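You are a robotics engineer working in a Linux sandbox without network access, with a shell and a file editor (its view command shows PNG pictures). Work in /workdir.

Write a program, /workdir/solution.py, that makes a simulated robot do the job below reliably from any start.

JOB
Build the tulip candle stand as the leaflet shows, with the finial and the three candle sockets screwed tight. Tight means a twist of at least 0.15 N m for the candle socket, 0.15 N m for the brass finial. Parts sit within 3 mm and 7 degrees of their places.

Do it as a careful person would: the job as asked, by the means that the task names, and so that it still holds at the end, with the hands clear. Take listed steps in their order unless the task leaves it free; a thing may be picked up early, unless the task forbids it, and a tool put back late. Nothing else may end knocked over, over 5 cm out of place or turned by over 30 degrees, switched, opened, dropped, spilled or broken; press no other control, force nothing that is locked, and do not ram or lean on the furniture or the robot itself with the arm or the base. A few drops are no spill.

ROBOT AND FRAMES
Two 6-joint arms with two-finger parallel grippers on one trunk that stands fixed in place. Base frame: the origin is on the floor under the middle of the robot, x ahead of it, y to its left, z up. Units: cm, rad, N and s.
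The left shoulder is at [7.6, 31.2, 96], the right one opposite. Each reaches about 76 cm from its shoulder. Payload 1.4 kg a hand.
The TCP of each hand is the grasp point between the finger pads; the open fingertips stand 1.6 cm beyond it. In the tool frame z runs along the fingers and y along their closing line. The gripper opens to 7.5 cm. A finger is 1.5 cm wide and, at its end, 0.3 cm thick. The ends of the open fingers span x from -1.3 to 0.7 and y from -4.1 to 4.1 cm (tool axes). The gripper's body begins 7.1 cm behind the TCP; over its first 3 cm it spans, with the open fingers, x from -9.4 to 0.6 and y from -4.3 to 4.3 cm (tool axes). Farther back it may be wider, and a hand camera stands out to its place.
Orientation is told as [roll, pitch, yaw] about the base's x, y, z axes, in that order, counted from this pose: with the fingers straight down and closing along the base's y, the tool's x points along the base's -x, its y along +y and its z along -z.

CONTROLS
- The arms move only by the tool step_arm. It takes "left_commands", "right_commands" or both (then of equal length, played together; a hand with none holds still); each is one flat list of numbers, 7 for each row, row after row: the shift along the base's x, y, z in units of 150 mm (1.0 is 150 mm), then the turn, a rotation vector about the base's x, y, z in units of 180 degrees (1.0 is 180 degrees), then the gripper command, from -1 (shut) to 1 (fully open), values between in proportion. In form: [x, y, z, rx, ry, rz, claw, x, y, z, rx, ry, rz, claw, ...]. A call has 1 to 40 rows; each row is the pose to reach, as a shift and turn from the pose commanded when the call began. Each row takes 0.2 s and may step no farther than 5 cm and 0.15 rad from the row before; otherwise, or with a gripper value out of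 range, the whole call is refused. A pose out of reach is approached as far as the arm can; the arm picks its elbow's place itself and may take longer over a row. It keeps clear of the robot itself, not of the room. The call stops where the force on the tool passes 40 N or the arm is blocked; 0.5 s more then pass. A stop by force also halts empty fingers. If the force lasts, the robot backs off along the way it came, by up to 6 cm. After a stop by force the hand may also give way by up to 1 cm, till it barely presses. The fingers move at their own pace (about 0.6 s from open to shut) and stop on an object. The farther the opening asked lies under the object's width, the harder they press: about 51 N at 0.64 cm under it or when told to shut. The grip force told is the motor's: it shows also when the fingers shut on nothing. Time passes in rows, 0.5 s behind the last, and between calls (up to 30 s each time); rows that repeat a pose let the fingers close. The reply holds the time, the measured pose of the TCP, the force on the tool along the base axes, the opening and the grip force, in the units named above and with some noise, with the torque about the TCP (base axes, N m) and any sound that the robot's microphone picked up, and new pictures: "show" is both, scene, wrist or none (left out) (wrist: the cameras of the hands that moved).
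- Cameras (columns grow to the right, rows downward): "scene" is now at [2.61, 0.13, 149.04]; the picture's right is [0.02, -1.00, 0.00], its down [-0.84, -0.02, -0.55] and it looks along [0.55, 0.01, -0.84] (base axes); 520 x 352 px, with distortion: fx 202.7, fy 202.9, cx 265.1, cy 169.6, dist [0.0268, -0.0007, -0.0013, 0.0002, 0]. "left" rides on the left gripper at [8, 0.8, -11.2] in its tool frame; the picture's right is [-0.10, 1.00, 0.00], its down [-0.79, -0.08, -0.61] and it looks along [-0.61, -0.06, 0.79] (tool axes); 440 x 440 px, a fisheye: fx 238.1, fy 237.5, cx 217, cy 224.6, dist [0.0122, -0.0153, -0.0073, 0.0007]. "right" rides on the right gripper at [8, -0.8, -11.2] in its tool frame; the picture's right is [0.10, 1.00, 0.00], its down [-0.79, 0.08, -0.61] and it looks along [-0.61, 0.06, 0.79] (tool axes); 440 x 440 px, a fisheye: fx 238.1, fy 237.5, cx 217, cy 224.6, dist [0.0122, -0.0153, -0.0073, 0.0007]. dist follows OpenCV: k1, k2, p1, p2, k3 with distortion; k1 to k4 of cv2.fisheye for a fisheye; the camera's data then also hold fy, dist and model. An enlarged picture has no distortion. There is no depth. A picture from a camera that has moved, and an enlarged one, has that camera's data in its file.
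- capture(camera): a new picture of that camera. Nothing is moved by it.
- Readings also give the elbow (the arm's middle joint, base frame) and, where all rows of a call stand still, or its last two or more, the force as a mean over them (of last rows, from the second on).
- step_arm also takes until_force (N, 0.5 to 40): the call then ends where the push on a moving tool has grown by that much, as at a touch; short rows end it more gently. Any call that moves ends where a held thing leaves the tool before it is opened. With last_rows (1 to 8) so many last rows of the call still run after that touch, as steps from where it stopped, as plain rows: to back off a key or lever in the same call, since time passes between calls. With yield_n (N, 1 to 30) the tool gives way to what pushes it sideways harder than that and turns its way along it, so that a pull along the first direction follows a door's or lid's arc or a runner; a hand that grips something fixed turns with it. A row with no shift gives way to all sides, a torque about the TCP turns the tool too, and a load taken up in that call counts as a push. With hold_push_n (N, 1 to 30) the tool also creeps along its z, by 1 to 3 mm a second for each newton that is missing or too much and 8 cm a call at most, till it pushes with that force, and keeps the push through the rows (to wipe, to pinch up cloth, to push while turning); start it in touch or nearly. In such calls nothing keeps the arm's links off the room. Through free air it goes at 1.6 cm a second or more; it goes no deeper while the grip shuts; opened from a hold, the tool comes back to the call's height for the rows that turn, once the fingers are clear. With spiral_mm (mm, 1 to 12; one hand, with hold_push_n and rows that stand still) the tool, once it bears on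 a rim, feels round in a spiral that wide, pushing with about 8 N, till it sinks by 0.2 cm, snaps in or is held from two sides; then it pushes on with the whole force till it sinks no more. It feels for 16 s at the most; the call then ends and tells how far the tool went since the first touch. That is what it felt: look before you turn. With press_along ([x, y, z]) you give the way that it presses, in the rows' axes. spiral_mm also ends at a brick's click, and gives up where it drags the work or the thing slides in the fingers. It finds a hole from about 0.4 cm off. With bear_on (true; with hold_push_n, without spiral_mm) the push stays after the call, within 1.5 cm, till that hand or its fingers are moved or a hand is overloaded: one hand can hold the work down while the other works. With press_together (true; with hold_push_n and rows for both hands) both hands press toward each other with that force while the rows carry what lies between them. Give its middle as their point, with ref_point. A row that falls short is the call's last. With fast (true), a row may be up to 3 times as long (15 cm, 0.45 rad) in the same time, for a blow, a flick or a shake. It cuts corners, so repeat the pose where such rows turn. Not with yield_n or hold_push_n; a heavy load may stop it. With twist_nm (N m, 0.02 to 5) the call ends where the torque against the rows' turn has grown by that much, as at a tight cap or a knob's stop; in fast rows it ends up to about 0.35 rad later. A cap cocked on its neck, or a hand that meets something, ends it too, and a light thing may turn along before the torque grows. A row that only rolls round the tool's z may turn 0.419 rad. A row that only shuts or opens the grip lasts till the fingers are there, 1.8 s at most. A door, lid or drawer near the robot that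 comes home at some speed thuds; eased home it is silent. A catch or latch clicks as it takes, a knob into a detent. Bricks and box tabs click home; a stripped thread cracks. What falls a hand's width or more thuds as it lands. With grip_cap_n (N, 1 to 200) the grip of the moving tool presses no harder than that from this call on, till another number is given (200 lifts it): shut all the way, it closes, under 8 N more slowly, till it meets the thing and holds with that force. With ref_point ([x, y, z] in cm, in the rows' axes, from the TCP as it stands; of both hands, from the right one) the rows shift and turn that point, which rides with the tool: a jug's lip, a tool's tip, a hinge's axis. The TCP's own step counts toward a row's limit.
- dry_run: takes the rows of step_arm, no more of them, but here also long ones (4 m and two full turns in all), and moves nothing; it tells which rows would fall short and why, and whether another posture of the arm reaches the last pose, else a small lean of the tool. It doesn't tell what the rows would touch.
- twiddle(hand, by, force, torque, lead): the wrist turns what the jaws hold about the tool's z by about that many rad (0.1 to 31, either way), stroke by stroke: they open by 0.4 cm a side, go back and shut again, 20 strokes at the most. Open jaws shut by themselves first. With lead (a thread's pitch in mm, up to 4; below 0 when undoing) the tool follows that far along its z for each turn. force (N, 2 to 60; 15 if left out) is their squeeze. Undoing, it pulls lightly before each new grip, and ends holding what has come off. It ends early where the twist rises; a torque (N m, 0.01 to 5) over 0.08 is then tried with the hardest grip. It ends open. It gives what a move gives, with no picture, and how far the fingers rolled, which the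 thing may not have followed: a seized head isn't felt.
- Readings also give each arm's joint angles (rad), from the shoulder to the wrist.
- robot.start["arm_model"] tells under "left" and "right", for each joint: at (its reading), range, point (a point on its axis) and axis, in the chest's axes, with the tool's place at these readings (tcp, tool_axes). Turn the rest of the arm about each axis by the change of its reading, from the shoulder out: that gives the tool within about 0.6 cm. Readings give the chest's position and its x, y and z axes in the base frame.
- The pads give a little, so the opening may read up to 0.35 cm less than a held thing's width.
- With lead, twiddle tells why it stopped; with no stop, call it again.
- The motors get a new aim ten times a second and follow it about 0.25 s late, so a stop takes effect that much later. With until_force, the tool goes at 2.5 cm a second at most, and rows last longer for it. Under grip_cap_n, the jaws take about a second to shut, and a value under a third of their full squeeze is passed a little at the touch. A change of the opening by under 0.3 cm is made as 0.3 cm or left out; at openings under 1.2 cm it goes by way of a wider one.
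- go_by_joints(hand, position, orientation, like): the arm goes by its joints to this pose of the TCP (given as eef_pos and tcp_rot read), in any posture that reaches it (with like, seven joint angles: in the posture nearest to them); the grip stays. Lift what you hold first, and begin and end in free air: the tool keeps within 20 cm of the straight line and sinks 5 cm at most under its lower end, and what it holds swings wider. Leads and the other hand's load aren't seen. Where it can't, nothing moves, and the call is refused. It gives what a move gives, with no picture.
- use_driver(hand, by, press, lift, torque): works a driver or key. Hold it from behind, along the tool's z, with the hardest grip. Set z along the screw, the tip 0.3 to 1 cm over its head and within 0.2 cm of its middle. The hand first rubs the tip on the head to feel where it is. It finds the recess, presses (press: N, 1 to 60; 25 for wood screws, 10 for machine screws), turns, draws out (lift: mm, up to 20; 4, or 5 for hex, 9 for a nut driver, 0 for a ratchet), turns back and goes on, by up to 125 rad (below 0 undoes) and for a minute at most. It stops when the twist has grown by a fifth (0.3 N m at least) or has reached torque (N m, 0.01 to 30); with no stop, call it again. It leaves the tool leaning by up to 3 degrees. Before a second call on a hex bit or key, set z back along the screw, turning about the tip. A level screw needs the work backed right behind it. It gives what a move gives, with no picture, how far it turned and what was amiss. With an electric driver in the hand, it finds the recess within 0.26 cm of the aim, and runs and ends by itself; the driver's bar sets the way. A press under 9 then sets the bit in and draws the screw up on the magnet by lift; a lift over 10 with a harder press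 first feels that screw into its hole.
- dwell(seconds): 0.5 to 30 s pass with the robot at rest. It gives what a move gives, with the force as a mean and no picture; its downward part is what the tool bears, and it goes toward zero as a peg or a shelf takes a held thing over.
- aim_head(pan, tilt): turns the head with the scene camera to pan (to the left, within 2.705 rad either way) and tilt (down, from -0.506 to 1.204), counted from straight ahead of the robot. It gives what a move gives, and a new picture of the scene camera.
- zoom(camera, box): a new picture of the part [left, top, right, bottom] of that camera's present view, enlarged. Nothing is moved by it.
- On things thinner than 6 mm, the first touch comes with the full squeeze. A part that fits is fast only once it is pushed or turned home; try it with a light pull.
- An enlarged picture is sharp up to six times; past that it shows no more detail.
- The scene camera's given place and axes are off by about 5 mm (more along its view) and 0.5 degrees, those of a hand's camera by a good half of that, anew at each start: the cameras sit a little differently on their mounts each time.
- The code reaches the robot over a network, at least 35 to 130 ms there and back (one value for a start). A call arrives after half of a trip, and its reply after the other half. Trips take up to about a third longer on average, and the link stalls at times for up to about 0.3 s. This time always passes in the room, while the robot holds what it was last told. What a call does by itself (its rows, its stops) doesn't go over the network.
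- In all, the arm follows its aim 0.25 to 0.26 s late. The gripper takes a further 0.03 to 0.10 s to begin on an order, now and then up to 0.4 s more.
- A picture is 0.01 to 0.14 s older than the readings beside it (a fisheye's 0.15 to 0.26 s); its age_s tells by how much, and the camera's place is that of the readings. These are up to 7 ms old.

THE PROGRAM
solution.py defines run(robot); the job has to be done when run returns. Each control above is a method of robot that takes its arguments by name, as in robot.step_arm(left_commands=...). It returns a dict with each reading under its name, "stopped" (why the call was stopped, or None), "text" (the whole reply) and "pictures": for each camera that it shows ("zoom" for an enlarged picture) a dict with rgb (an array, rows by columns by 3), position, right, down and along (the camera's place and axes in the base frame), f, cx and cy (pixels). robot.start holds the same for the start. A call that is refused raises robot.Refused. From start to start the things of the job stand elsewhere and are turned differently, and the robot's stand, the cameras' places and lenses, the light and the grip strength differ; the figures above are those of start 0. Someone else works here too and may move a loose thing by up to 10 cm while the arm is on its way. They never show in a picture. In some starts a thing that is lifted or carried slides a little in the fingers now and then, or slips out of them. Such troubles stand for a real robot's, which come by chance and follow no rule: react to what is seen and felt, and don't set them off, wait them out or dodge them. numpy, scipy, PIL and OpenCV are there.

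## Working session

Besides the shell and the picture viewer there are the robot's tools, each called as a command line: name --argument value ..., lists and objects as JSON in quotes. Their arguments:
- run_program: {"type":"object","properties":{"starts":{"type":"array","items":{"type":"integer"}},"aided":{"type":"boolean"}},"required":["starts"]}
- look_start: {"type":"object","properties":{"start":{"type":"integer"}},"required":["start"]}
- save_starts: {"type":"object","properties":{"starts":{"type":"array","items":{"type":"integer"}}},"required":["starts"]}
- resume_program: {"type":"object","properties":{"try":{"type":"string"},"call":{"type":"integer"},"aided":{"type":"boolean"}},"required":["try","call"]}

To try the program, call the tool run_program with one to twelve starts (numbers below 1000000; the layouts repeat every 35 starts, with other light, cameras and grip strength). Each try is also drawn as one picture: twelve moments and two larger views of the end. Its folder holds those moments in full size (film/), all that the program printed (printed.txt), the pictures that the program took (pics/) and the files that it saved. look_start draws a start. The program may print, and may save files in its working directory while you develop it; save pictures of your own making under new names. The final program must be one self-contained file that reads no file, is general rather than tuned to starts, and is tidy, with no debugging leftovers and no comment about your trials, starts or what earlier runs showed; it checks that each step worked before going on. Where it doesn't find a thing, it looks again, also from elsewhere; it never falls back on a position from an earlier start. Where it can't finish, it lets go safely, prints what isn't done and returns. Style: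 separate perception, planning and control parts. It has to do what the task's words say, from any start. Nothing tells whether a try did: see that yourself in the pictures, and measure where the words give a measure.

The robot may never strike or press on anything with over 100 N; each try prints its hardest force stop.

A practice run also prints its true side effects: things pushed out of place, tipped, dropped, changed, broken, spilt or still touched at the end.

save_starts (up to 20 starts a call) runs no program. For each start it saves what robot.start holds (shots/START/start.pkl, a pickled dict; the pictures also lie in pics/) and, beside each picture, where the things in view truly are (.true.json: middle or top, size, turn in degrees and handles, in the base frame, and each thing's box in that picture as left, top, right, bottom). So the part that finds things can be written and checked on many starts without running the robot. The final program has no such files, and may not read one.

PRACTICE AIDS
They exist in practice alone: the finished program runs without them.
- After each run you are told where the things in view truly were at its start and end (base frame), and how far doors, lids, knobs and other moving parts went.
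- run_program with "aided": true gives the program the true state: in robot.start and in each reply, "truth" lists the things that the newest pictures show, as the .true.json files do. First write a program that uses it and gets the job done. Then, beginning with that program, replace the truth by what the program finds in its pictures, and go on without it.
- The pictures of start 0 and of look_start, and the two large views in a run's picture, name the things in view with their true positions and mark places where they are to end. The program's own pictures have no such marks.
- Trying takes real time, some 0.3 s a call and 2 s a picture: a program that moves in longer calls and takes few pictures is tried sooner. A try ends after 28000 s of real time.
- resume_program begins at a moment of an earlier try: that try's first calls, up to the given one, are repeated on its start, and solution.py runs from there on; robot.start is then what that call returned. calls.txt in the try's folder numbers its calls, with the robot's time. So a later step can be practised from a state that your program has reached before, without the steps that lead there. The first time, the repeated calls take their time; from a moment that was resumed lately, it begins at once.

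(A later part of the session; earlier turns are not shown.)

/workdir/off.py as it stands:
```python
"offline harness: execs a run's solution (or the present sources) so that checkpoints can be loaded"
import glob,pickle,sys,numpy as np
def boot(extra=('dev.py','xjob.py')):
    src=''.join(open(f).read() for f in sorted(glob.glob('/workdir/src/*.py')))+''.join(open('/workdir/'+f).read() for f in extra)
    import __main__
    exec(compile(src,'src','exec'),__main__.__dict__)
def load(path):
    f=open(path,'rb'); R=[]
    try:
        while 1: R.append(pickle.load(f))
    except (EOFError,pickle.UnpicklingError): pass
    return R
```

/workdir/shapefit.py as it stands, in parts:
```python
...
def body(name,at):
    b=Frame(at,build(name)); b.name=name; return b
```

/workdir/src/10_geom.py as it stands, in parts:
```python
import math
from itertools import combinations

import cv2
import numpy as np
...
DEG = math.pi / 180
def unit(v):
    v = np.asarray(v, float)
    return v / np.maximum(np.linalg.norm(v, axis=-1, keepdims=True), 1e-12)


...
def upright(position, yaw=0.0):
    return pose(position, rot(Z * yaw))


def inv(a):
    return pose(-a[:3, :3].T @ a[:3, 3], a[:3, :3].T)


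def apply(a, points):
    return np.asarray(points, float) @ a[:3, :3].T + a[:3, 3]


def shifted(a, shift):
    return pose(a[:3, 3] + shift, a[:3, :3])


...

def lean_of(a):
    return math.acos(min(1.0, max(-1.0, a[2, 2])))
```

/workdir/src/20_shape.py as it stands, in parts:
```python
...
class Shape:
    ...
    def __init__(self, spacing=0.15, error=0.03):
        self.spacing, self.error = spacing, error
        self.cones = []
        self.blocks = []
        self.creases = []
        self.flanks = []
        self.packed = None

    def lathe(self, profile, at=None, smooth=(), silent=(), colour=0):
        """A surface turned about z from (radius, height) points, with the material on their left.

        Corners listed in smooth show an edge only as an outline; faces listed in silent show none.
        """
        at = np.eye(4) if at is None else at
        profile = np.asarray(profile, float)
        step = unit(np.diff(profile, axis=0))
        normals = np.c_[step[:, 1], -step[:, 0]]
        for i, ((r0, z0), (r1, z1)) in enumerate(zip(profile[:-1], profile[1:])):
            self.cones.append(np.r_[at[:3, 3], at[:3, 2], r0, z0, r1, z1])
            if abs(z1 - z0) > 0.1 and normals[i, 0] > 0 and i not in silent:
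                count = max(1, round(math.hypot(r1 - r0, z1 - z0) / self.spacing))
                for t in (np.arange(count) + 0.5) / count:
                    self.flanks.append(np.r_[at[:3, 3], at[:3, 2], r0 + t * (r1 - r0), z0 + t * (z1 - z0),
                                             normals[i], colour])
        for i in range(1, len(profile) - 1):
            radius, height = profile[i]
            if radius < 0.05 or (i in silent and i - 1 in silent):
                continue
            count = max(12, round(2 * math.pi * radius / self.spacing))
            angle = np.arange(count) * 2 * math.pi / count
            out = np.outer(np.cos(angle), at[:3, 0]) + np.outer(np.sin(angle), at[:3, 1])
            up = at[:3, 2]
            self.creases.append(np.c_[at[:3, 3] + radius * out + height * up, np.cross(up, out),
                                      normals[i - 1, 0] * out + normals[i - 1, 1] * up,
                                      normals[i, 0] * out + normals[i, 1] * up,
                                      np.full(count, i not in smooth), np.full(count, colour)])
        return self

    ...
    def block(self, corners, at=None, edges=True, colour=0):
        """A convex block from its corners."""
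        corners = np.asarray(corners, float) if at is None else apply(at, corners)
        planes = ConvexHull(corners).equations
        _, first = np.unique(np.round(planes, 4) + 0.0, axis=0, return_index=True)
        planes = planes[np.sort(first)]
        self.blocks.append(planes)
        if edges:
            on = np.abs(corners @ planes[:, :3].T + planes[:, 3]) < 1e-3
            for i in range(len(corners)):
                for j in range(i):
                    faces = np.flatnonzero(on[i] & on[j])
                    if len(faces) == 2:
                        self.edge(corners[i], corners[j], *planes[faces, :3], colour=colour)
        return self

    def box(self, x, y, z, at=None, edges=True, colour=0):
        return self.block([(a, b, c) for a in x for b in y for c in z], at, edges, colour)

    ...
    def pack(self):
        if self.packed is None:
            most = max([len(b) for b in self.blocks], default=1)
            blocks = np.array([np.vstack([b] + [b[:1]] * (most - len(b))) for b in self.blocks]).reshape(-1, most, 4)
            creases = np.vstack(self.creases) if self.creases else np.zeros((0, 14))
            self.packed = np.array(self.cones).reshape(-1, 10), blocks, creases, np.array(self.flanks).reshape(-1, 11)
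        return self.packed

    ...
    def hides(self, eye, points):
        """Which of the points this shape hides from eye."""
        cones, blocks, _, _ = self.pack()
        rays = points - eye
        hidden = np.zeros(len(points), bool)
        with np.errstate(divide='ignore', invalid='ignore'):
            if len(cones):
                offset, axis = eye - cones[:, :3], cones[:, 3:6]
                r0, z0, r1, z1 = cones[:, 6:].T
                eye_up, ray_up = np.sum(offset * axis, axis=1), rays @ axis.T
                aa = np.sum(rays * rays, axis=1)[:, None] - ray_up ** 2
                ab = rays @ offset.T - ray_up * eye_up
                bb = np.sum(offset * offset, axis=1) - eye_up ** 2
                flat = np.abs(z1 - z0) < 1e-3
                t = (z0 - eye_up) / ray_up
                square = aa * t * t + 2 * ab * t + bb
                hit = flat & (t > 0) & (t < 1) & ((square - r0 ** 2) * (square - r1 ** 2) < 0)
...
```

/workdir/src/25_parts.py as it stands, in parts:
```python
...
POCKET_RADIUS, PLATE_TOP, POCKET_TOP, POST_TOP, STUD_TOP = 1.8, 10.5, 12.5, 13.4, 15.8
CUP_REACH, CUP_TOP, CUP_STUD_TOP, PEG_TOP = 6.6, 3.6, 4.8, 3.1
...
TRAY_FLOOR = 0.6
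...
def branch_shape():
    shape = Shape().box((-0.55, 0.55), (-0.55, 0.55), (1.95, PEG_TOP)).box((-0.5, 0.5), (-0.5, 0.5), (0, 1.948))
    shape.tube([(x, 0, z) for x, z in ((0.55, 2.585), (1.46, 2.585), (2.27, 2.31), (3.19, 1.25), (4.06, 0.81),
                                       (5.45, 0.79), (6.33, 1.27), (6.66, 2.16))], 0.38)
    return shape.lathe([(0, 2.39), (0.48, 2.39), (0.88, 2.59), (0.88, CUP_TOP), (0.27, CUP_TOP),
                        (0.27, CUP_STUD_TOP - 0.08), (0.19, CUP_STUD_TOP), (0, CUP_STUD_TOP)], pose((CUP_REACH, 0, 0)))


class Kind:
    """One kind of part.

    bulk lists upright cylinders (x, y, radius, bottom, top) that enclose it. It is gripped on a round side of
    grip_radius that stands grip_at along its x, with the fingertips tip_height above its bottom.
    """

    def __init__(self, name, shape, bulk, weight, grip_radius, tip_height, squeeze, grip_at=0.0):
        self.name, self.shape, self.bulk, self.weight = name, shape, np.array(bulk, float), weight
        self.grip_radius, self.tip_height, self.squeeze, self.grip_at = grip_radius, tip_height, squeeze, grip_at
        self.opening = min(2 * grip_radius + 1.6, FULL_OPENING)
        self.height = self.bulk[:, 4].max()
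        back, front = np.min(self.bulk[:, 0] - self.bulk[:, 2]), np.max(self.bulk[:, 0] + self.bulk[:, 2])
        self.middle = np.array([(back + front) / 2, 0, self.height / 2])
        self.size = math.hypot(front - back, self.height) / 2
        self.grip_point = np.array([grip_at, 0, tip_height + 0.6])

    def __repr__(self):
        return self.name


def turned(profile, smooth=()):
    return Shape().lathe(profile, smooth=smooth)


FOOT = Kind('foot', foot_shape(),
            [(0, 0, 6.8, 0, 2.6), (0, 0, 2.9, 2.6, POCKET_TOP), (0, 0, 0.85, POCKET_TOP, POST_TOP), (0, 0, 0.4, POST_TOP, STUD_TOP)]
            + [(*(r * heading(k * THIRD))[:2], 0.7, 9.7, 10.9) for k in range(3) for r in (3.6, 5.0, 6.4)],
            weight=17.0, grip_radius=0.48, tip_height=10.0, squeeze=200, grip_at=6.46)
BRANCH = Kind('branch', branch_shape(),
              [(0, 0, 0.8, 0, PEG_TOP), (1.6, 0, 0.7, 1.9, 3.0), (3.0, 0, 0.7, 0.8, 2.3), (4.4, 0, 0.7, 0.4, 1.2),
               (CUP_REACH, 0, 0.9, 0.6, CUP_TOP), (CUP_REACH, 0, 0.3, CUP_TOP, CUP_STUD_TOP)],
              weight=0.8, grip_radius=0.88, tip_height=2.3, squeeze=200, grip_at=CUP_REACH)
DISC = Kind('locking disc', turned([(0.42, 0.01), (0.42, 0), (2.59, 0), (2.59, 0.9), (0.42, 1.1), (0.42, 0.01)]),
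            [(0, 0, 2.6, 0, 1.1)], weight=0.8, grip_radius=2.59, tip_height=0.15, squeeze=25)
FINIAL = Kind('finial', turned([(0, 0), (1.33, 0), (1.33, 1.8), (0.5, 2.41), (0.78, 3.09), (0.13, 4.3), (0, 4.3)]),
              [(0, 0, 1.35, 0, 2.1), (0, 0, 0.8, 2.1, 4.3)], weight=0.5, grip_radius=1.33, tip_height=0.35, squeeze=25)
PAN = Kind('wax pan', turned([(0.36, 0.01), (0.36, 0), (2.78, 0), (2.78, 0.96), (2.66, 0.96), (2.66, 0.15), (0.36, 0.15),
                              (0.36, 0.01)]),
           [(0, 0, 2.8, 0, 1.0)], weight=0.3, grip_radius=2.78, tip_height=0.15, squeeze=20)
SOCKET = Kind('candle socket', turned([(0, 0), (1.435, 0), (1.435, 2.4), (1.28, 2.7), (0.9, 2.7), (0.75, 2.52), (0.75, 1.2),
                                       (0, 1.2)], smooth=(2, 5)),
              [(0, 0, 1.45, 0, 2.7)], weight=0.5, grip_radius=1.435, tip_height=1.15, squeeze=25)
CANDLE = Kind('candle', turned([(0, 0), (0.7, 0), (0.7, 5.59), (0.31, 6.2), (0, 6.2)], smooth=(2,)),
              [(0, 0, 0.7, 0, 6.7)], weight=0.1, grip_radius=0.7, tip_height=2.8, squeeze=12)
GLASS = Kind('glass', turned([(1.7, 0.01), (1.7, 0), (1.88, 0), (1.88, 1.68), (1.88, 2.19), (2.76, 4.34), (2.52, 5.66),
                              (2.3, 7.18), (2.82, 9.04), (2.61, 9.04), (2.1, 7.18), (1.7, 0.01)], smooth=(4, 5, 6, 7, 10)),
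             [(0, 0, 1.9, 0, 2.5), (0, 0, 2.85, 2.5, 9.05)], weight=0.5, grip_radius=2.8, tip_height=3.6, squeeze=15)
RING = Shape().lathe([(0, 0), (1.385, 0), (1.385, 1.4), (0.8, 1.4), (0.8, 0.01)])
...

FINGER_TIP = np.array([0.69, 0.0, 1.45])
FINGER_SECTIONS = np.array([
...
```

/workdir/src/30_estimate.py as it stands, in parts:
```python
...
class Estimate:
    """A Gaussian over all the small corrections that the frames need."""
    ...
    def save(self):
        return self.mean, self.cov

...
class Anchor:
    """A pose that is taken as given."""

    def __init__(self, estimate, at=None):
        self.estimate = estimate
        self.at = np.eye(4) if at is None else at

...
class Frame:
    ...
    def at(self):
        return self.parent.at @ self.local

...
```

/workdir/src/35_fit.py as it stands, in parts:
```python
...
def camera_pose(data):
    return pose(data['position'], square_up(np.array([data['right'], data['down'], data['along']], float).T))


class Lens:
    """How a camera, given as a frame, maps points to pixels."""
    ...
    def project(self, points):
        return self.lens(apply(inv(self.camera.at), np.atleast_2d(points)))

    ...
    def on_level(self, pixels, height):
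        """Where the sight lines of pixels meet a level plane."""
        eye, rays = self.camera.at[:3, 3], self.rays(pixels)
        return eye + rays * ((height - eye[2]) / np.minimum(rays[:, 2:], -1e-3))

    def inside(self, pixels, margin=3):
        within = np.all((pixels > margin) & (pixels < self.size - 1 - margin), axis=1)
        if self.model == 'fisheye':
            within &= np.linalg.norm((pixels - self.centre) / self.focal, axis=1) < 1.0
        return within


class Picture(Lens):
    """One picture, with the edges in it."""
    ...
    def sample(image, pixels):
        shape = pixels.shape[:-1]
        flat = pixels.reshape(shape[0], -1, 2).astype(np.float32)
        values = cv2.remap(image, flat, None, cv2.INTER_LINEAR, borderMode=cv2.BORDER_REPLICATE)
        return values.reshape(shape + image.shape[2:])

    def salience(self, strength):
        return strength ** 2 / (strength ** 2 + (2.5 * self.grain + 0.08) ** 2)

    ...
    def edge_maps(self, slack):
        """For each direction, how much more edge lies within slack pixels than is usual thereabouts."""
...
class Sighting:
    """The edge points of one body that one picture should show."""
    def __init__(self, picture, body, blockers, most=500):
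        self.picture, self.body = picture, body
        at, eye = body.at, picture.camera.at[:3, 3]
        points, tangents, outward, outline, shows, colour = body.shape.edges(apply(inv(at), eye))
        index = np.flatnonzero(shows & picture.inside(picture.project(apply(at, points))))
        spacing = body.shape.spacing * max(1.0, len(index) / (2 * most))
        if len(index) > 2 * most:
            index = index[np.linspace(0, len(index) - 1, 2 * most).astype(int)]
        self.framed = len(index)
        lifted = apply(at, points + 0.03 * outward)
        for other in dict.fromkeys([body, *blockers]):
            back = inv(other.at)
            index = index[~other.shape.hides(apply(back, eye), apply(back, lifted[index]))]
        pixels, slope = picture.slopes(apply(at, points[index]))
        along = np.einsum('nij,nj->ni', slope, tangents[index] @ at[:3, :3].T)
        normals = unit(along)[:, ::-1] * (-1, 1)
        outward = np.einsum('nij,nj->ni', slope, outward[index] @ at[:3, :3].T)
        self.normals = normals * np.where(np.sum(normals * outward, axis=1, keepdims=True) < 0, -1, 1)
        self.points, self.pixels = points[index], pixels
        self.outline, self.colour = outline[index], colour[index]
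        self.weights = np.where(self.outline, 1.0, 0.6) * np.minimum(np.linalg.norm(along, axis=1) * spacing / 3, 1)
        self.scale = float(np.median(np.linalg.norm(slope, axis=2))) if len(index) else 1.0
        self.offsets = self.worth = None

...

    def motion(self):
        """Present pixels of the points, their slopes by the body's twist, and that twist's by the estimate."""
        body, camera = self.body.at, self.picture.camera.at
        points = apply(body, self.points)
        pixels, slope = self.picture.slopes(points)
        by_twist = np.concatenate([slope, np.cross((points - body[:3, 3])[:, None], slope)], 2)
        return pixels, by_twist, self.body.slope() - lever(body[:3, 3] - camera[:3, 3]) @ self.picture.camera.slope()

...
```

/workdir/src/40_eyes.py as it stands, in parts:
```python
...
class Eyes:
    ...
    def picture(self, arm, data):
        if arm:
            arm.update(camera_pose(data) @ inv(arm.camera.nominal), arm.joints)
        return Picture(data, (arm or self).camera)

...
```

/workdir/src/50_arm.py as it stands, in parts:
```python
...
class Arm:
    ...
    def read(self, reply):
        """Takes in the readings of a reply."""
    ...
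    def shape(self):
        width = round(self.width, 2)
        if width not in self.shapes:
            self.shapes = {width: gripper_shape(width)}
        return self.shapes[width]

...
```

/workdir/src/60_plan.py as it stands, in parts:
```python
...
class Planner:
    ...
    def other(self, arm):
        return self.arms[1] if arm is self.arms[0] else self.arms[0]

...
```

View /workdir/v/a.png

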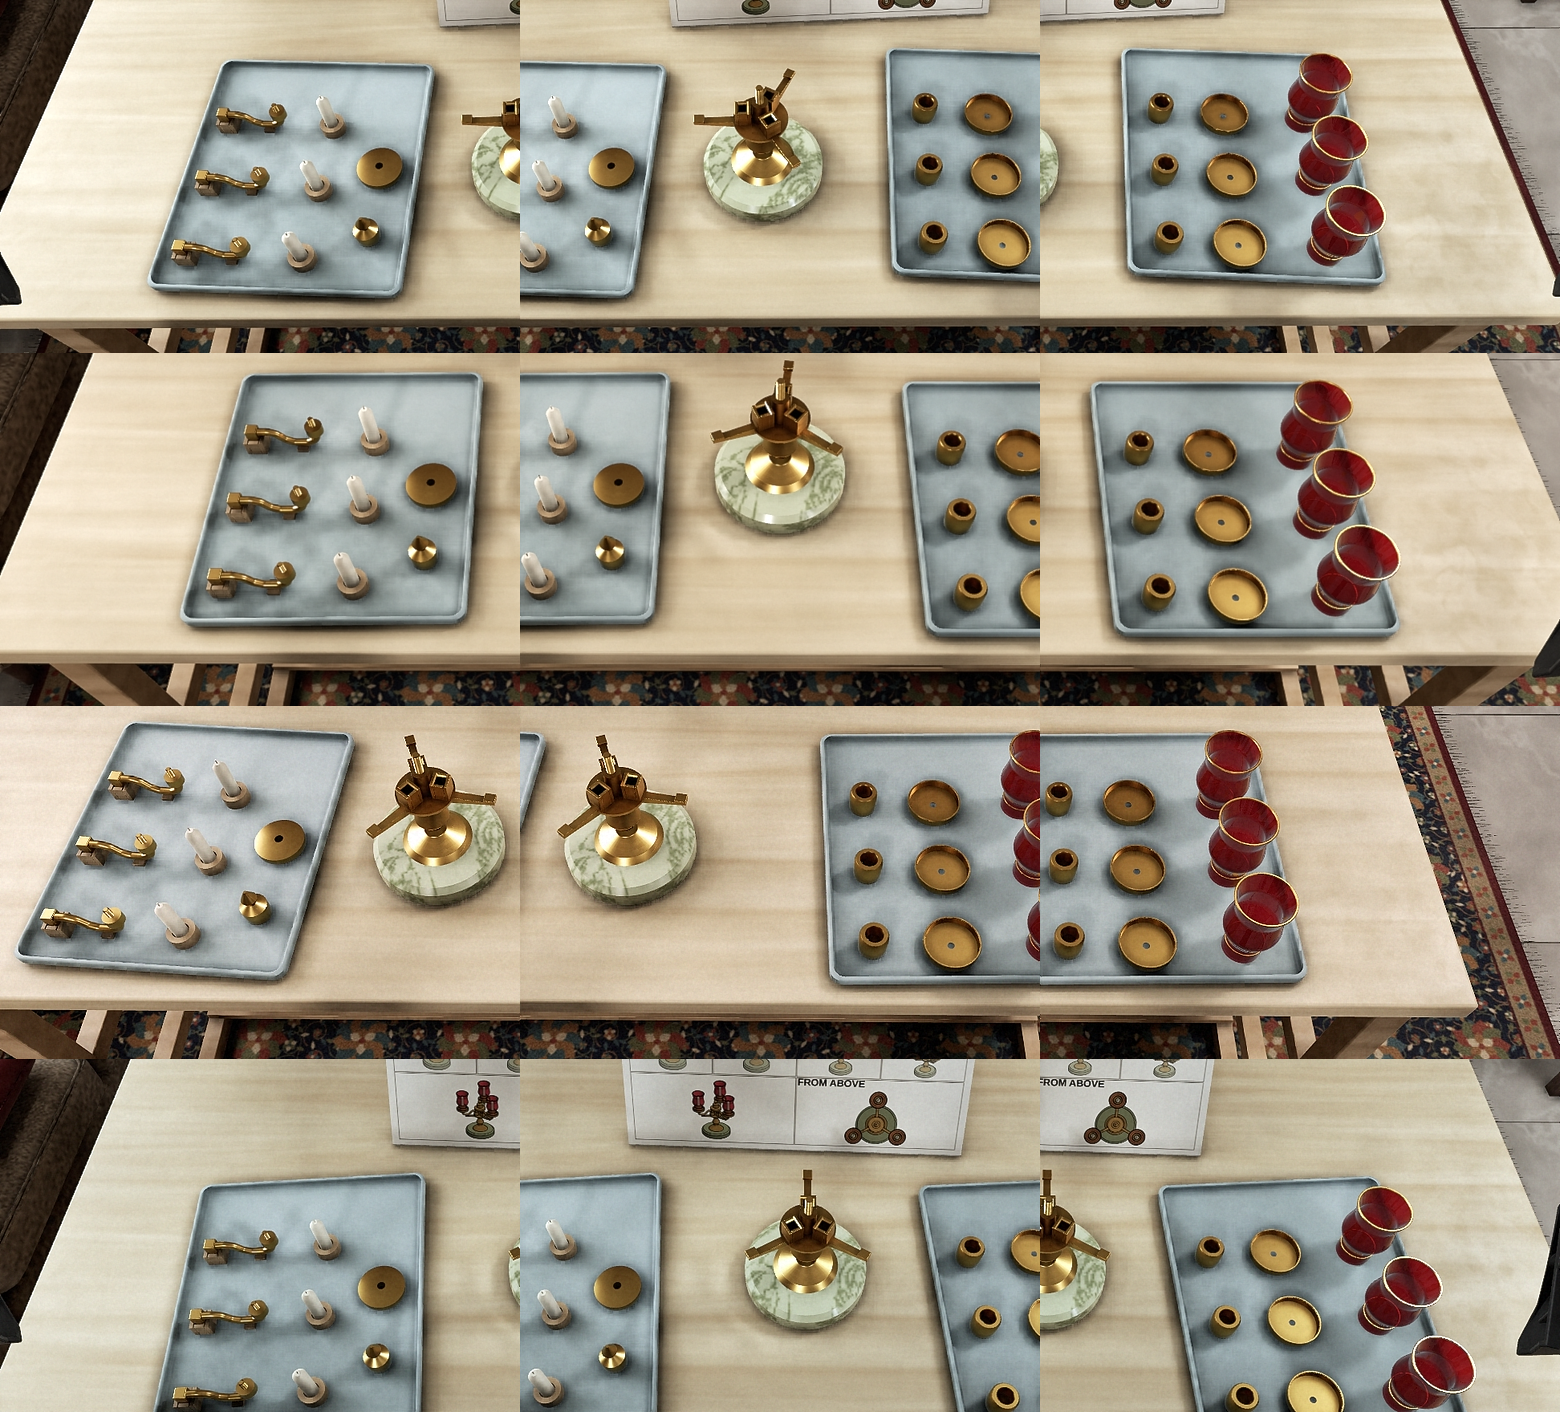

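```bash
cd /workdir && cat > a5.py <<'E'
from off import *; boot()
rows={}
for k in range(10):
    R=load('runs/014_start%d/rec.pkl'%k); est=Estimate()
    for i in (4,5,6,8,10):
        d=list(R[i][2]['pictures'].values())[0]; pic=Lens(d,Anchor(est,camera_pose(d)))
        rgb=cv2.GaussianBlur(d['rgb'].astype(np.float32),(0,0),0.8)+10
        uv=np.dstack([np.log(rgb[...,0]/rgb[...,1]),np.log(rgb[...,1]/rgb[...,2]),np.log(rgb[...,1])])
        cam='scene' if i<7 else 'hand'
        for t in R[i][2]['truth']:
            n=t['name'].split()[-1]; c=np.array(t['centre'])
            pts={'pan':[c+(1.3,0,-.3),c+(0,1.3,-.3),c+(0,-1.3,-.3)],'disc':[c+(1.3,0,.5),c+(0,1.3,.5)],'glass':[c,c+(0,0,2)],'candle':[c+(0,0,1)],'socket':[c+(-1.3,0,-.3)],'finial':[c+(0,0,-.8)],'foot':[c+(-5,0,-5.5),c+(-3.5,3.5,-5.5),c+(-3.5,-3.5,-5.5)]}.get(n,[])
            extra=[('table',c+(-10,y,-7.9)) for y in (-3,0,3)] if n=='foot' else [('tray',c+(-4.5,y,-3.1)) for y in (-3,3)] if n=='candle' else []
            for n2,p in [(n,p) for p in pts]+extra:
                u=pic.project(p)
                if pic.inside(u)[0]: rows.setdefault((cam,n2),{}).setdefault(k,[]).append(uv[int(u[0,1]+.5),int(u[0,0]+.5)])
for key in sorted(rows):
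    med=np.array([np.median(v,0) for v in rows[key].values()]); al=np.vstack(list(rows[key].values()))
    print(key,'medians: min',med.min(0),'max',med.max(0),' all 10-90%',np.percentile(al,10,0),np.percentile(al,90,0))
E
python a5.py; python - <<'E'
import sys; sys.path.insert(0,'/workdir')
from off import *
from PIL import Image
ims=[]
for k in (1,3,8):
    R=load('/workdir/runs/014_start%d/rec.pkl'%k)
    a=[R[i][2]['pictures'][n]['rgb'] for i,n in ((3,'scene'),(8,'left'),(10,'right'))]
    ims.append(np.hstack([np.pad(a[0],((0,88),(0,0),(0,0))),a[1][::-1,::-1],a[2][::-1,::-1]]))
Image.fromarray(np.vstack(ims)).save('/workdir/v/a.png')
E
```

```text
('hand', 'candle') medians: min [-0.03  0.01  4.82] max [0.11 0.2  5.47]  all 10-90% [-0.04  0.01  4.83] [0.11 0.2  5.5 ]
('hand', 'disc') medians: min [-0.03  0.01  4.67] max [0.21 0.4  5.31]  all 10-90% [-0.04 -0.01  4.38] [0.3  0.64 5.5 ]
('hand', 'foot') medians: min [-0.03  0.08  5.2 ] max [0.07 0.24 5.41]  all 10-90% [-0.03  0.03  4.95] [0.13 0.35 5.49]
('hand', 'glass') medians: min [ 0.79 -0.07  3.26] max [1.39 0.08 3.79]  all 10-90% [ 0.22 -0.15  3.03] [1.55 0.25 4.29]
('hand', 'pan') medians: min [-0.07  0.02  4.21] max [0.32 0.71 4.83]  all 10-90% [-0.04  0.01  4.04] [0.41 0.78 5.26]
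('hand', 'socket') medians: min [-0.07 -0.    4.09] max [0.22 0.64 4.95]  all 10-90% [-0.09  0.    4.06] [0.22 0.65 5.04]
('hand', 'table') medians: min [0.03 0.09 5.16] max [0.08 0.15 5.41]  all 10-90% [0.03 0.08 5.25] [0.08 0.17 5.43]
('hand', 'tray') medians: min [-0.08 -0.02  5.17] max [0.04 0.11 5.38]  all 10-90% [-0.08 -0.02  4.97] [0.08 0.17 5.45]
('scene', 'candle') medians: min [-0.03 -0.    4.88] max [0.14 0.22 5.36]  all 10-90% [-0.    0.04  4.89] [0.14 0.22 5.36]
('scene', 'disc') medians: min [0.11 0.32 3.9 ] max [0.35 0.73 5.15]  all 10-90% [0.21 0.35 4.15] [0.35 0.71 5.04]
('scene', 'foot') medians: min [-0.05  0.1   5.07] max [0.01 0.17 5.39]  all 10-90% [-0.05  0.12  5.04] [0.   0.25 5.38]
('scene', 'glass') medians: min [ 1.02 -0.1   3.06] max [1.26 0.03 3.59]  all 10-90% [ 0.53 -0.16  2.96] [1.62 0.18 4.07]
('scene', 'pan') medians: min [0.08 0.4  4.64] max [0.31 0.67 5.38]  all 10-90% [0.15 0.49 4.41] [0.34 0.7  5.18]
('scene', 'socket') medians: min [-0.1  -0.02  3.95] max [0.29 0.86 5.17]  all 10-90% [-0.1  -0.01  3.99] [0.24 0.77 5.04]
('scene', 'table') medians: min [0.03 0.11 5.09] max [0.11 0.2  5.4 ]  all 10-90% [0.04 0.11 5.16] [0.11 0.2  5.33]
('scene', 'tray') medians: min [-0.1  -0.02  4.91] max [0.03 0.06 5.36]  all 10-90% [-0.1  -0.02  4.67] [0.12 0.22 5.37]
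```

View /workdir/v/a.png

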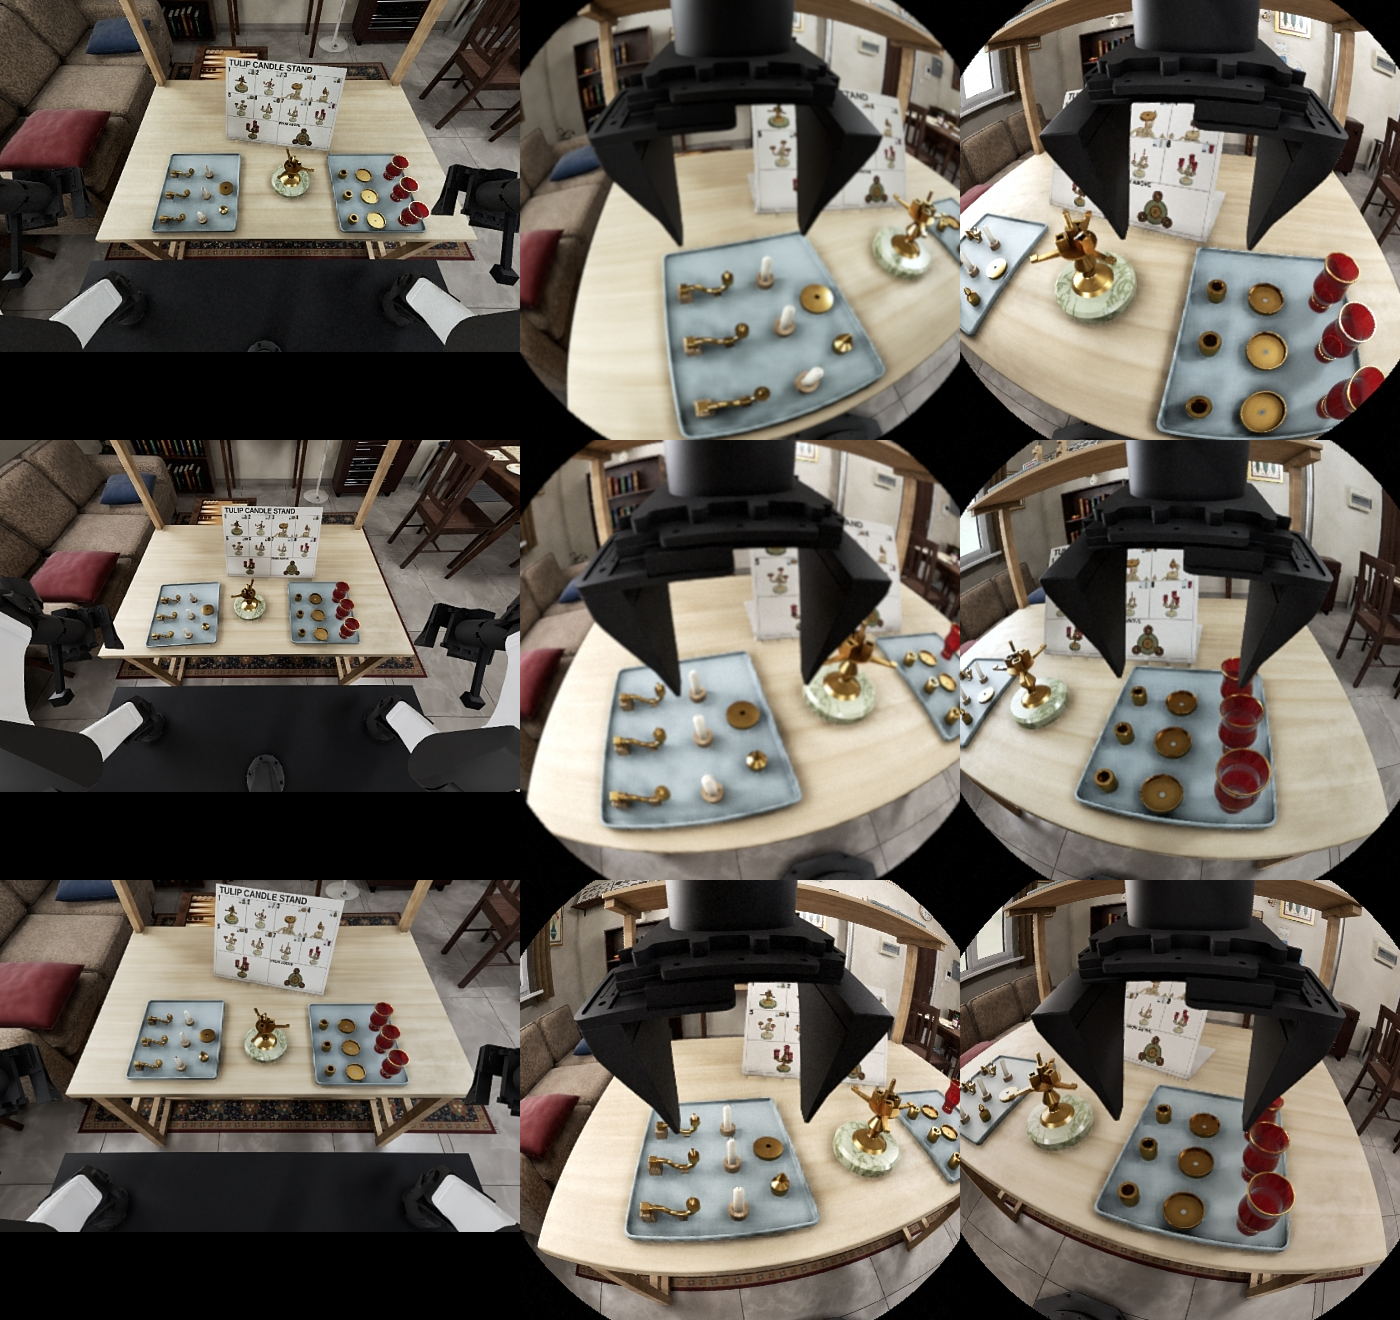

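```bash
cd /workdir && python - <<'E'
p='src/10_geom.py'; s=open(p).read()
s=s.replace("import math\nfrom itertools import combinations\n","import math\nfrom functools import cached_property\nfrom itertools import combinations\n")
s=s.replace('''def lean_of(a):''','''def ramp(values, low, high):
    return np.clip((values - low) / (high - low), 0, 1)


def lean_of(a):''')
open(p,'w').write(s)
p='src/30_estimate.py'; s=open(p).read()
s=s.replace('''    def __init__(self, estimate, at=None):
        self.estimate = estimate
''','''    def __init__(self, estimate, at=None, shape=None):
        self.estimate, self.shape = estimate, shape
''')
open(p,'w').write(s)
p='src/35_fit.py'; s=open(p).read()
s=s.replace('''    def salience(self, strength):''','''    @cached_property
    def tints(self):
        """How much each pixel has the colour of each material, with the table's wood as the reference."""
        red, green, blue = cv2.split(np.log(cv2.GaussianBlur(self.rgb.astype(np.float32), (0, 0), 0.7) + 10))
        light = green - np.percentile(green, 92)
        warmth = red - blue
        warmth = warmth - np.percentile(warmth[light > -0.35], 75)
        ruby, pale = ramp(red - green, 0.45, 0.7), ramp(light, -0.9, -0.5)
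        tints = {'ruby': ruby, 'brass': ramp(warmth, 0.15, 0.4) * (1 - ruby),
                 'wax': pale * np.exp(-((warmth + 0.08) / 0.11) ** 2),
                 'wood': pale * (np.abs(warmth) < 0.15), 'tray': ramp(light, -1.3, -1.0) * ramp(-warmth, 0.15, 0.23)}
        return {name: tint.astype(np.float32) for name, tint in tints.items()}

    def salience(self, strength):''')
s=s.replace('''    def motion(self):''','''    def contrast(self, tint, shifts):
        """How much more of a tint lies just inside the outline than just outside, for each shift in pixels."""
        pixels, step = self.pixels[self.outline] + shifts[:, None], 2 * self.normals[self.outline]
        tint = self.picture.tints[tint]
        return np.mean(Picture.sample(tint, pixels - step) - Picture.sample(tint, pixels + step), axis=1)

    def motion(self):''')
open(p,'w').write(s)
E
cat > src/37_find.py <<'E'

# =====================================================================================
# Perception: the table, and the search for parts on it
# =====================================================================================

class Layout:
    """A map of the table top and of the trays on it."""

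    CELL, CORNER, SIZE = 0.5, np.array([10.0, -80.0]), (200, 320)

    def __init__(self, picture, level):
        cells = np.stack(np.meshgrid(*map(np.arange, self.SIZE), indexing='ij'), axis=2).reshape(-1, 2)
        self.places = self.CORNER + self.CELL * cells
        pixels = picture.project(np.c_[self.places, np.full(len(cells), level + 0.5)]).reshape(*self.SIZE, 2)
        wood, tray = (Picture.sample(picture.tints[name], pixels) > 0.5 for name in ('wood', 'tray'))
        top = self.filled(self.shaped(self.shaped(wood, cv2.MORPH_OPEN, 1.0), cv2.MORPH_CLOSE, 4.0), most=1, convex=True)
        tray = self.shaped(self.shaped(tray & top, cv2.MORPH_CLOSE, 0.5), cv2.MORPH_OPEN, 1.5)
        self.trays = self.filled(self.shaped(tray, cv2.MORPH_CLOSE, 4.0))
        self.on_top, self.off_trays = (self.CELL * cv2.distanceTransform(np.pad(mask, 1).astype(np.uint8), cv2.DIST_L2, 5)[1:-1, 1:-1]
                                       for mask in (top, ~self.trays))

    @classmethod
    def shaped(cls, mask, operation, radius):
        kernel = cv2.getStructuringElement(cv2.MORPH_ELLIPSE, (2 * round(radius / cls.CELL) + 1,) * 2)
        return cv2.morphologyEx(mask.astype(np.uint8), operation, kernel) > 0

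    @classmethod
    def filled(cls, mask, most=4, convex=False):
        """The largest patches of a mask without their holes."""
        outlines = cv2.findContours(mask.astype(np.uint8), cv2.RETR_EXTERNAL, cv2.CHAIN_APPROX_SIMPLE)[0]
        out = np.zeros(mask.shape, np.uint8)
        for outline in sorted(outlines, key=cv2.contourArea)[-most:]:
            if cv2.contourArea(outline) * cls.CELL ** 2 > 250:
                cv2.fillPoly(out, [cv2.convexHull(outline) if convex else outline], 1)
        return out > 0

    def lookup(self, values, points):
        cells = np.clip(np.round((np.asarray(points)[..., :2] - self.CORNER) / self.CELL), 0, np.array(self.SIZE) - 1).astype(int)
        return values[cells[..., 0], cells[..., 1]]

    def ground(self, points):
        """How high above the table a thing stands at these points."""
        return TRAY_FLOOR * self.lookup(self.trays, points)

    def front(self):
        """How far ahead of the robot the table begins."""
        near = self.places[(self.on_top.ravel() > 0) & (np.abs(self.places[:, 1]) < 25), 0]
        return float(near.min()) if len(near) else 25.0


class Match:
    """A place where a picture seems to show a part of some kind."""

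    def __init__(self, kind, picture, at, score):
        self.kind, self.picture, self.at, self.score = kind, picture, at, score


def search(picture, kind, rests, layout, level, most):
    """The places on the table where a kind, lying in one of some ways, best fits the edges and tints of a picture."""
    rows, columns = np.nonzero(cv2.blur(picture.tints[kind.tint], (5, 5))[::2, ::2] > 0.3)
    seeds, edges, eye = 2.0 * np.c_[columns, rows], picture.edge_maps(2), picture.camera.at[:3, 3]
    found = []
    for rest in rests:
        mark = apply(rest, kind.mark)
        spots = picture.on_level(seeds, level + TRAY_FLOOR + mark[2])
        spots = picture.on_level(seeds, level + layout.ground(spots - mark)[:, None] + mark[2])
        usable = np.flatnonzero((layout.lookup(layout.on_top, spots - mark) > 0) & (spots[:, 0] < 80) & picture.inside(seeds))
        cells = np.floor(spots[usable, :2] / (0.11 * (eye[2] - level))).astype(int) @ (1000, 1)
        for cell in np.unique(cells):
            members = usable[cells == cell]
            centre = spots[members].mean(axis=0)
            sighting = Sighting(picture, Anchor(None, shifted(rest, centre - mark), kind.stored), [], 50)
            if len(members) < 4 or sighting.framed < 0.9 * sighting.wanted or sighting.outline.sum() < 8:
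                continue
            shifts = seeds[members] - picture.project(centre)
            x, y = np.moveaxis(np.clip(np.round(sighting.pixels + shifts[:, None]), 0, picture.size - 1).astype(int), 2, 0)
            bins = np.round(np.arctan2(*sighting.normals.T[::-1]) / math.pi * picture.BINS).astype(int) % picture.BINS
            scores = edges[bins, y, x] @ sighting.weights / sighting.weights.sum() + 0.5 * sighting.contrast(kind.tint, shifts)
            found += [Match(kind, picture, shifted(rest, spots[members[i]] - mark), scores[i]) for i in np.argsort(-scores)[:12:3]]
    best = []
    for match in sorted(found, key=lambda match: -match.score):
        if len(best) < most and all(np.linalg.norm(apply(match.at, kind.mark) - apply(b.at, kind.mark)) > 1.5 for b in best):
            best.append(match)
    return best
E
python - <<'E'
p='/workdir/src/35_fit.py'; s=open(p).read()
s=s.replace('''        spacing = body.shape.spacing * max(1.0, len(index) / (2 * most))
        if len(index) > 2 * most:
            index = index[np.linspace(0, len(index) - 1, 2 * most).astype(int)]
        self.framed = len(index)
''','''        self.wanted, self.framed = np.count_nonzero(shows), len(index)
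        spacing = body.shape.spacing * max(1.0, len(index) / (2 * most))
        if len(index) > 2 * most:
            index = index[np.linspace(0, len(index) - 1, 2 * most).astype(int)]
''')
s=s.replace('''        for other in dict.fromkeys([body, *blockers]):
            back = inv(other.at)
            index = index[~other.shape.hides(apply(back, eye), apply(back, lifted[index]))]
''','''        for other in dict.fromkeys([body, *blockers]):
            back = inv(other.at)
            index = index[~other.shape.hides(apply(back, eye), apply(back, lifted[index]))]
''')
open(p,'w').write(s)
p='/workdir/src/20_shape.py'; s=open(p).read()
s=s.replace('''        cones, blocks, _, _ = self.pack()
        rays = points - eye
        hidden = np.zeros(len(points), bool)
''','''        cones, blocks, _, _ = self.pack()
        rays = points - eye
        hidden = np.zeros(len(points), bool)
        nearest = eye + rays * np.clip(-rays @ eye / np.sum(rays * rays, axis=1), 0, 1)[:, None]
        if not np.any(np.linalg.norm(nearest, axis=1) < self.reach):
            return hidden
''')
s=s.replace("        self.packed = None\n\n    def lathe","        self.reach, self.packed = 0.0, None\n\n    def lathe")
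s=s.replace('''        step = unit(np.diff(profile, axis=0))
''','''        self.reach = max(self.reach, np.linalg.norm(at[:3, 3]) + np.linalg.norm(profile, axis=1).max())
        step = unit(np.diff(profile, axis=0))
''')
s=s.replace('''        planes = ConvexHull(corners).equations
''','''        self.reach = max(self.reach, np.linalg.norm(corners, axis=1).max())
        planes = ConvexHull(corners).equations
''')
open(p,'w').write(s)
p='/workdir/src/25_parts.py'; s=open(p).read()
s=s.replace('''squeeze, grip_at=0.0):
        self.name, self.shape, self.bulk, self.weight = name, shape, np.array(bulk, float), weight
''','''squeeze, grip_at=0.0,
                 count=3, tint='brass', mark=None, stored=None, yaws=(0.0,)):
        self.name, self.shape, self.bulk, self.weight = name, shape, np.array(bulk, float), weight
        self.count, self.tint, self.stored = count, tint, stored or shape
        self.rests = [upright((0, 0, 0), yaw) for yaw in yaws]
''')
s=s.replace('''        self.grip_point = np.array''','''        self.mark = self.middle if mark is None else np.array(mark, float)
        self.grip_point = np.array''')
s=s.replace("squeeze=200, grip_at=6.46)","squeeze=200, grip_at=6.46,\n            count=1, mark=(0, 0, PLATE_TOP), yaws=np.arange(0, 120, 6) * DEG)")
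s=s.replace("squeeze=200, grip_at=CUP_REACH)","squeeze=200, grip_at=CUP_REACH,\n              mark=(3.3, 0, 1.2), stored=branch_shape().box((-1.0, 1.0), (-1.0, 1.0), (0, 1.8), edges=False),\n              yaws=np.arange(0, 360, 10) * DEG)")
s=s.replace("tip_height=0.15, squeeze=25)","tip_height=0.15, squeeze=25, count=1)")
s=s.replace("tip_height=0.35, squeeze=25)","tip_height=0.35, squeeze=25,\n              count=1, mark=(0, 0, 1.2))")
s=s.replace('''CANDLE = Kind('candle', turned([(0, 0), (0.7, 0), (0.7, 5.59), (0.31, 6.2), (0, 6.2)], smooth=(2,)),
              [(0, 0, 0.7, 0, 6.7)], weight=0.1, grip_radius=0.7, tip_height=2.8, squeeze=12)''','''CANDLE = Kind('candle', candle_shape(), [(0, 0, 0.7, 0, 6.7)], weight=0.1, grip_radius=0.7, tip_height=2.8, squeeze=12,
              tint='wax', stored=candle_shape().lathe([(0, 0), (1.385, 0), (1.385, 1.4), (0.7, 1.4)]))''')
s=s.replace("tip_height=3.6, squeeze=15)","tip_height=3.6, squeeze=15,\n             tint='ruby')")
s=s.replace('''class Kind:''','''def candle_shape():
    return turned([(0, 0), (0.7, 0), (0.7, 5.59), (0.31, 6.2), (0, 6.2)], smooth=(2,))


class Kind:''')
s=s[:s.index("RING = ")]+"KINDS = FOOT, GLASS, BRANCH, PAN, DISC, SOCKET, FINIAL, CANDLE\n\n"+s[s.index("FINGER_TIP ="):]
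open(p,'w').write(s)
E
cat > a6.py <<'E'
from off import *; boot()
import os,time; os.chdir('/workdir/v')
maps=[]
for k in map(int,sys.argv[1:]):
    R=load('/workdir/runs/014_start%d/rec.pkl'%k); est=Estimate()
    P=lambda i:(lambda d:Picture(d,Anchor(est,camera_pose(d))))(list(R[i][2]['pictures'].values())[0])
    lay=Layout(P(3),74); maps.append(np.dstack([lay.trays*255,np.minimum(lay.on_top,20)*12,np.minimum(lay.off_trays,20)*6])[::-1,::-1].astype(np.uint8))
    T={}
    for i in (4,5,6):
        for t in R[i][2]['truth']: T[(t['name'].split()[-1],tuple(t['centre']))]=t
    print('start',k,'front',lay.front())
    for kind in KINDS:
        t0=time.time(); ms=sum((search(P(i),kind,kind.rests,lay,74,kind.count+1) for i in (4,5,6)),[]); ms.sort(key=lambda m:-m.score); out=[]; seen=[]
        for m in ms:
            c=apply(m.at,(3.46*(kind is BRANCH)+0.7*(kind is FOOT),0,0))
            if any(np.linalg.norm(c-s)<1.5 for s in seen): continue
            seen.append(c); (n,cc),t=min(T.items(),key=lambda kv:np.linalg.norm(np.array(kv[0][1][:2])-c[:2])); d=np.linalg.norm(np.array(cc[:2])-c[:2])
            out.append('%.2f %s'%(m.score,'ok%.1f'%d if n==kind.name.split()[-1] and d<2.5 else '(%s %.0f)'%(n,d)))
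        print('  %-14s %.1fs'%(kind,time.time()-t0),'; '.join(out[:kind.count+2]))
Image.fromarray(np.vstack([np.hstack(maps[i:i+4]) for i in range(0,len(maps),4)])).save('a.png')
E
python a6.py 0 1 2 3 5 6 7 8
```

```text
start 0 front 15.0
  foot           6.9s 0.44 ok1.5; 0.22 (socket 4); 0.21 (pan 5)
  glass          0.5s 0.66 (glass 3); 0.63 ok1.8; 0.61 ok2.3; 0.24 (glass 8); 0.12 (foot 5)
  branch         5.7s 0.70 ok1.0; 0.69 ok1.2; 0.61 ok0.9; 0.46 (foot 11); 0.36 (branch 4)
  wax pan        0.5s 0.75 ok1.7; 0.74 ok2.1; 0.70 ok1.6; 0.46 (disc 1); 0.26 (socket 2)
  locking disc   0.5s 0.95 ok1.3; 0.75 (pan 2); 0.72 (pan 2)
  candle socket  0.5s 0.88 ok1.8; 0.87 ok1.4; 0.85 (pan 7); 0.38 (disc 8); 0.38 (disc 2)
  finial         0.5s 0.71 (socket 2); 0.65 (socket 2); 0.60 (disc 7)
  candle         0.8s 0.56 ok1.2; 0.54 ok1.2; 0.50 ok0.9; 0.31 (candle 23); 0.27 (foot 7)
start 1 front 14.0
  foot           2.9s 0.51 ok0.5; 0.22 (foot 5); 0.20 (socket 3)
  glass          0.4s 0.60 ok0.1; 0.59 ok0.2; 0.18 (glass 5); 0.18 (glass 5); 0.14 (foot 3)
  branch         4.8s 0.76 ok0.7; 0.76 ok0.7; 0.71 ok0.7; 0.41 (foot 19); 0.39 (foot 8)
  wax pan        0.5s 0.62 ok0.5; 0.52 (disc 1); 0.32 (foot 20); 0.25 (foot 6); 0.24 (foot 1)
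  locking disc   0.5s 1.01 ok0.5; 0.72 (pan 1); 0.35 (foot 20)
  candle socket  0.6s 0.86 (pan 8); 0.78 ok0.5; 0.54 (foot 19); 0.42 (candle 7); 0.38 (foot 2)
  finial         0.6s 0.65 (socket 0); 0.57 (pan 8); 0.56 (candle 7)
  candle         1.1s 0.70 ok0.6; 0.58 ok0.7; 0.55 ok0.6; 0.26 (foot 5); 0.26 (foot 5)
start 2 front 16.0
  foot           5.1s 0.58 ok1.3; 0.22 ok1.5; 0.20 (socket 4)
  glass          0.5s 0.63 ok0.6; 0.54 ok0.8; 0.54 ok0.9; 0.17 (glass 5); 0.12 (foot 6)
  branch         10.6s 0.80 ok0.5; 0.78 ok0.7; 0.69 ok0.8; 0.44 (foot 10); 0.37 (foot 7)
  wax pan        0.8s 0.68 ok0.8; 0.60 ok1.0; 0.60 ok0.9; 0.49 (disc 1); 0.28 ok2.3
  locking disc   0.8s 0.91 ok0.5; 0.81 (pan 1); 0.81 (pan 1)
  candle socket  0.7s 0.83 (pan 8); 0.81 ok0.8; 0.78 ok1.0; 0.46 (foot 7); 0.42 (disc 2)
  finial         0.8s 0.71 (socket 1); 0.66 (socket 1); 0.62 (candle 7)
  candle         1.1s 0.58 ok0.5; 0.53 ok0.6; 0.50 ok0.6; 0.31 (foot 5); 0.23 (glass 17)
start 3 front 14.5
  foot           6.4s 0.50 ok1.1; 0.22 (foot 3); 0.21 (socket 5)
  glass          0.5s 0.66 ok1.0; 0.65 ok0.6; 0.58 ok0.2; 0.23 (glass 6); 0.13 (pan 1)
  branch         8.9s 0.56 ok0.5; 0.56 ok1.0; 0.53 ok0.5; 0.47 (foot 10); 0.38 (foot 12)
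  wax pan        1.1s 0.76 ok0.5; 0.74 ok0.4; 0.70 ok0.5; 0.50 (disc 1); 0.28 (foot 8)
  locking disc   0.6s 1.00 ok0.3; 0.75 (pan 1); 0.75 (pan 1)
  candle socket  0.6s 0.89 ok0.5; 0.87 (pan 8); 0.87 ok0.4; 0.52 (pan 20); 0.38 (candle 7)
  finial         0.6s 0.69 (socket 0); 0.66 (pan 8); 0.65 (socket 1)
  candle         1.1s 0.55 ok0.4; 0.53 ok0.5; 0.51 ok0.6; 0.31 (foot 6); 0.31 (foot 6)
start 5 front 14.5
  foot           3.5s 0.40 ok0.3; 0.21 (socket 3); 0.19 ok1.9
  glass          0.5s 0.63 ok0.8; 0.61 ok0.9; 0.61 ok0.6; 0.19 (glass 4); 0.13 (foot 3)
  branch         6.0s 0.75 ok1.7; 0.68 ok1.5; 0.65 ok0.9; 0.46 (foot 8); 0.34 (foot 10)
  wax pan        0.6s 0.73 ok0.9; 0.71 ok0.9; 0.69 ok1.0; 0.45 (disc 2); 0.29 (socket 1)
  locking disc   0.6s 0.92 ok1.3; 0.71 (pan 1); 0.70 (pan 1)
  candle socket  1.1s 0.89 (pan 7); 0.85 ok1.0; 0.83 ok1.0; 0.42 (foot 5); 0.40 (disc 2)
  finial         1.3s 0.67 (socket 1); 0.64 (socket 1); 0.62 (candle 7)
  candle         2.0s 0.59 ok1.3; 0.59 ok1.5; 0.57 ok1.4; 0.27 (foot 6); 0.26 (foot 7)
start 6 front 16.0
  foot           8.5s 0.57 ok0.9; 0.22 (foot 6); 0.20 (pan 3)
  glass          0.7s 0.59 ok0.9; 0.53 ok1.0; 0.39 ok0.8; 0.21 (glass 3); 0.13 (pan 1)
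  branch         12.1s 0.54 ok1.3; 0.49 ok1.4; 0.41 (foot 12); 0.40 (foot 10); 0.39 ok1.1
  wax pan        0.8s 0.77 ok0.9; 0.59 ok0.8; 0.58 ok0.7; 0.38 (disc 1); 0.33 (foot 2)
  locking disc   1.3s 0.79 (pan 1); 0.76 (pan 1); 0.75 ok1.1
  candle socket  0.6s 0.93 (pan 7); 0.88 ok0.8; 0.82 ok0.8; 0.47 (foot 7); 0.40 (foot 7)
  finial         0.6s 0.67 (socket 1); 0.65 (candle 8); 0.64 (socket 1)
  candle         0.9s 0.59 ok1.2; 0.54 ok1.3; 0.51 ok1.1; 0.40 (foot 6); 0.25 (foot 4)
start 7 front 13.0
  foot           9.4s 0.56 ok2.4; 0.21 (foot 3); 0.19 (pan 6)
  glass          1.0s 0.69 ok2.0; 0.69 ok1.7; 0.23 (glass 6); 0.23 (glass 5); 0.14 (socket 1)
  branch         9.5s 0.56 ok2.2; 0.55 ok2.4; 0.52 (foot 11); 0.51 ok2.2; 0.44 (foot 26)
  wax pan        0.7s 0.77 ok1.9; 0.60 ok1.7; 0.52 (disc 2); 0.34 (foot 26); 0.33 (foot 8)
  locking disc   0.8s 0.97 ok2.1; 0.75 (pan 2); 0.69 (pan 2)
  candle socket  0.8s 0.90 (pan 8); 0.89 ok1.6; 0.55 (foot 24); 0.48 (foot 8); 0.40 (disc 7)
  finial         0.8s 0.73 (socket 2); 0.68 (pan 8); 0.65 (disc 7)
  candle         1.5s 0.57 ok2.0; 0.54 ok1.9; 0.50 ok2.2; 0.31 (candle 29); 0.30 (foot 6)
start 8 front 16.5
  foot           6.3s 0.37 ok1.0; 0.25 ok0.7; 0.19 (pan 5)
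  glass          0.5s 0.71 ok1.1; 0.66 ok0.5; 0.16 (glass 3); 0.16 (foot 5); 0.14 (glass 7)
  branch         7.5s 0.76 ok0.5; 0.76 ok0.5; 0.66 ok0.8; 0.45 (branch 4); 0.36 (foot 10)
  wax pan        0.6s 0.77 ok0.7; 0.75 ok0.6; 0.75 ok0.7; 0.45 (disc 1); 0.27 (foot 2)
  locking disc   0.7s 0.91 ok0.7; 0.61 (pan 1); 0.56 (pan 1)
  candle socket  1.0s 0.92 ok0.6; 0.92 (pan 7); 0.83 ok0.5; 0.38 (candle 1); 0.37 (disc 0)
  finial         0.8s 0.65 (socket 1); 0.63 (candle 8); 0.56 (socket 1)
  candle         0.8s 0.56 ok0.4; 0.54 ok0.5; 0.46 ok0.5; 0.29 (foot 5); 0.27 (foot 4)
```

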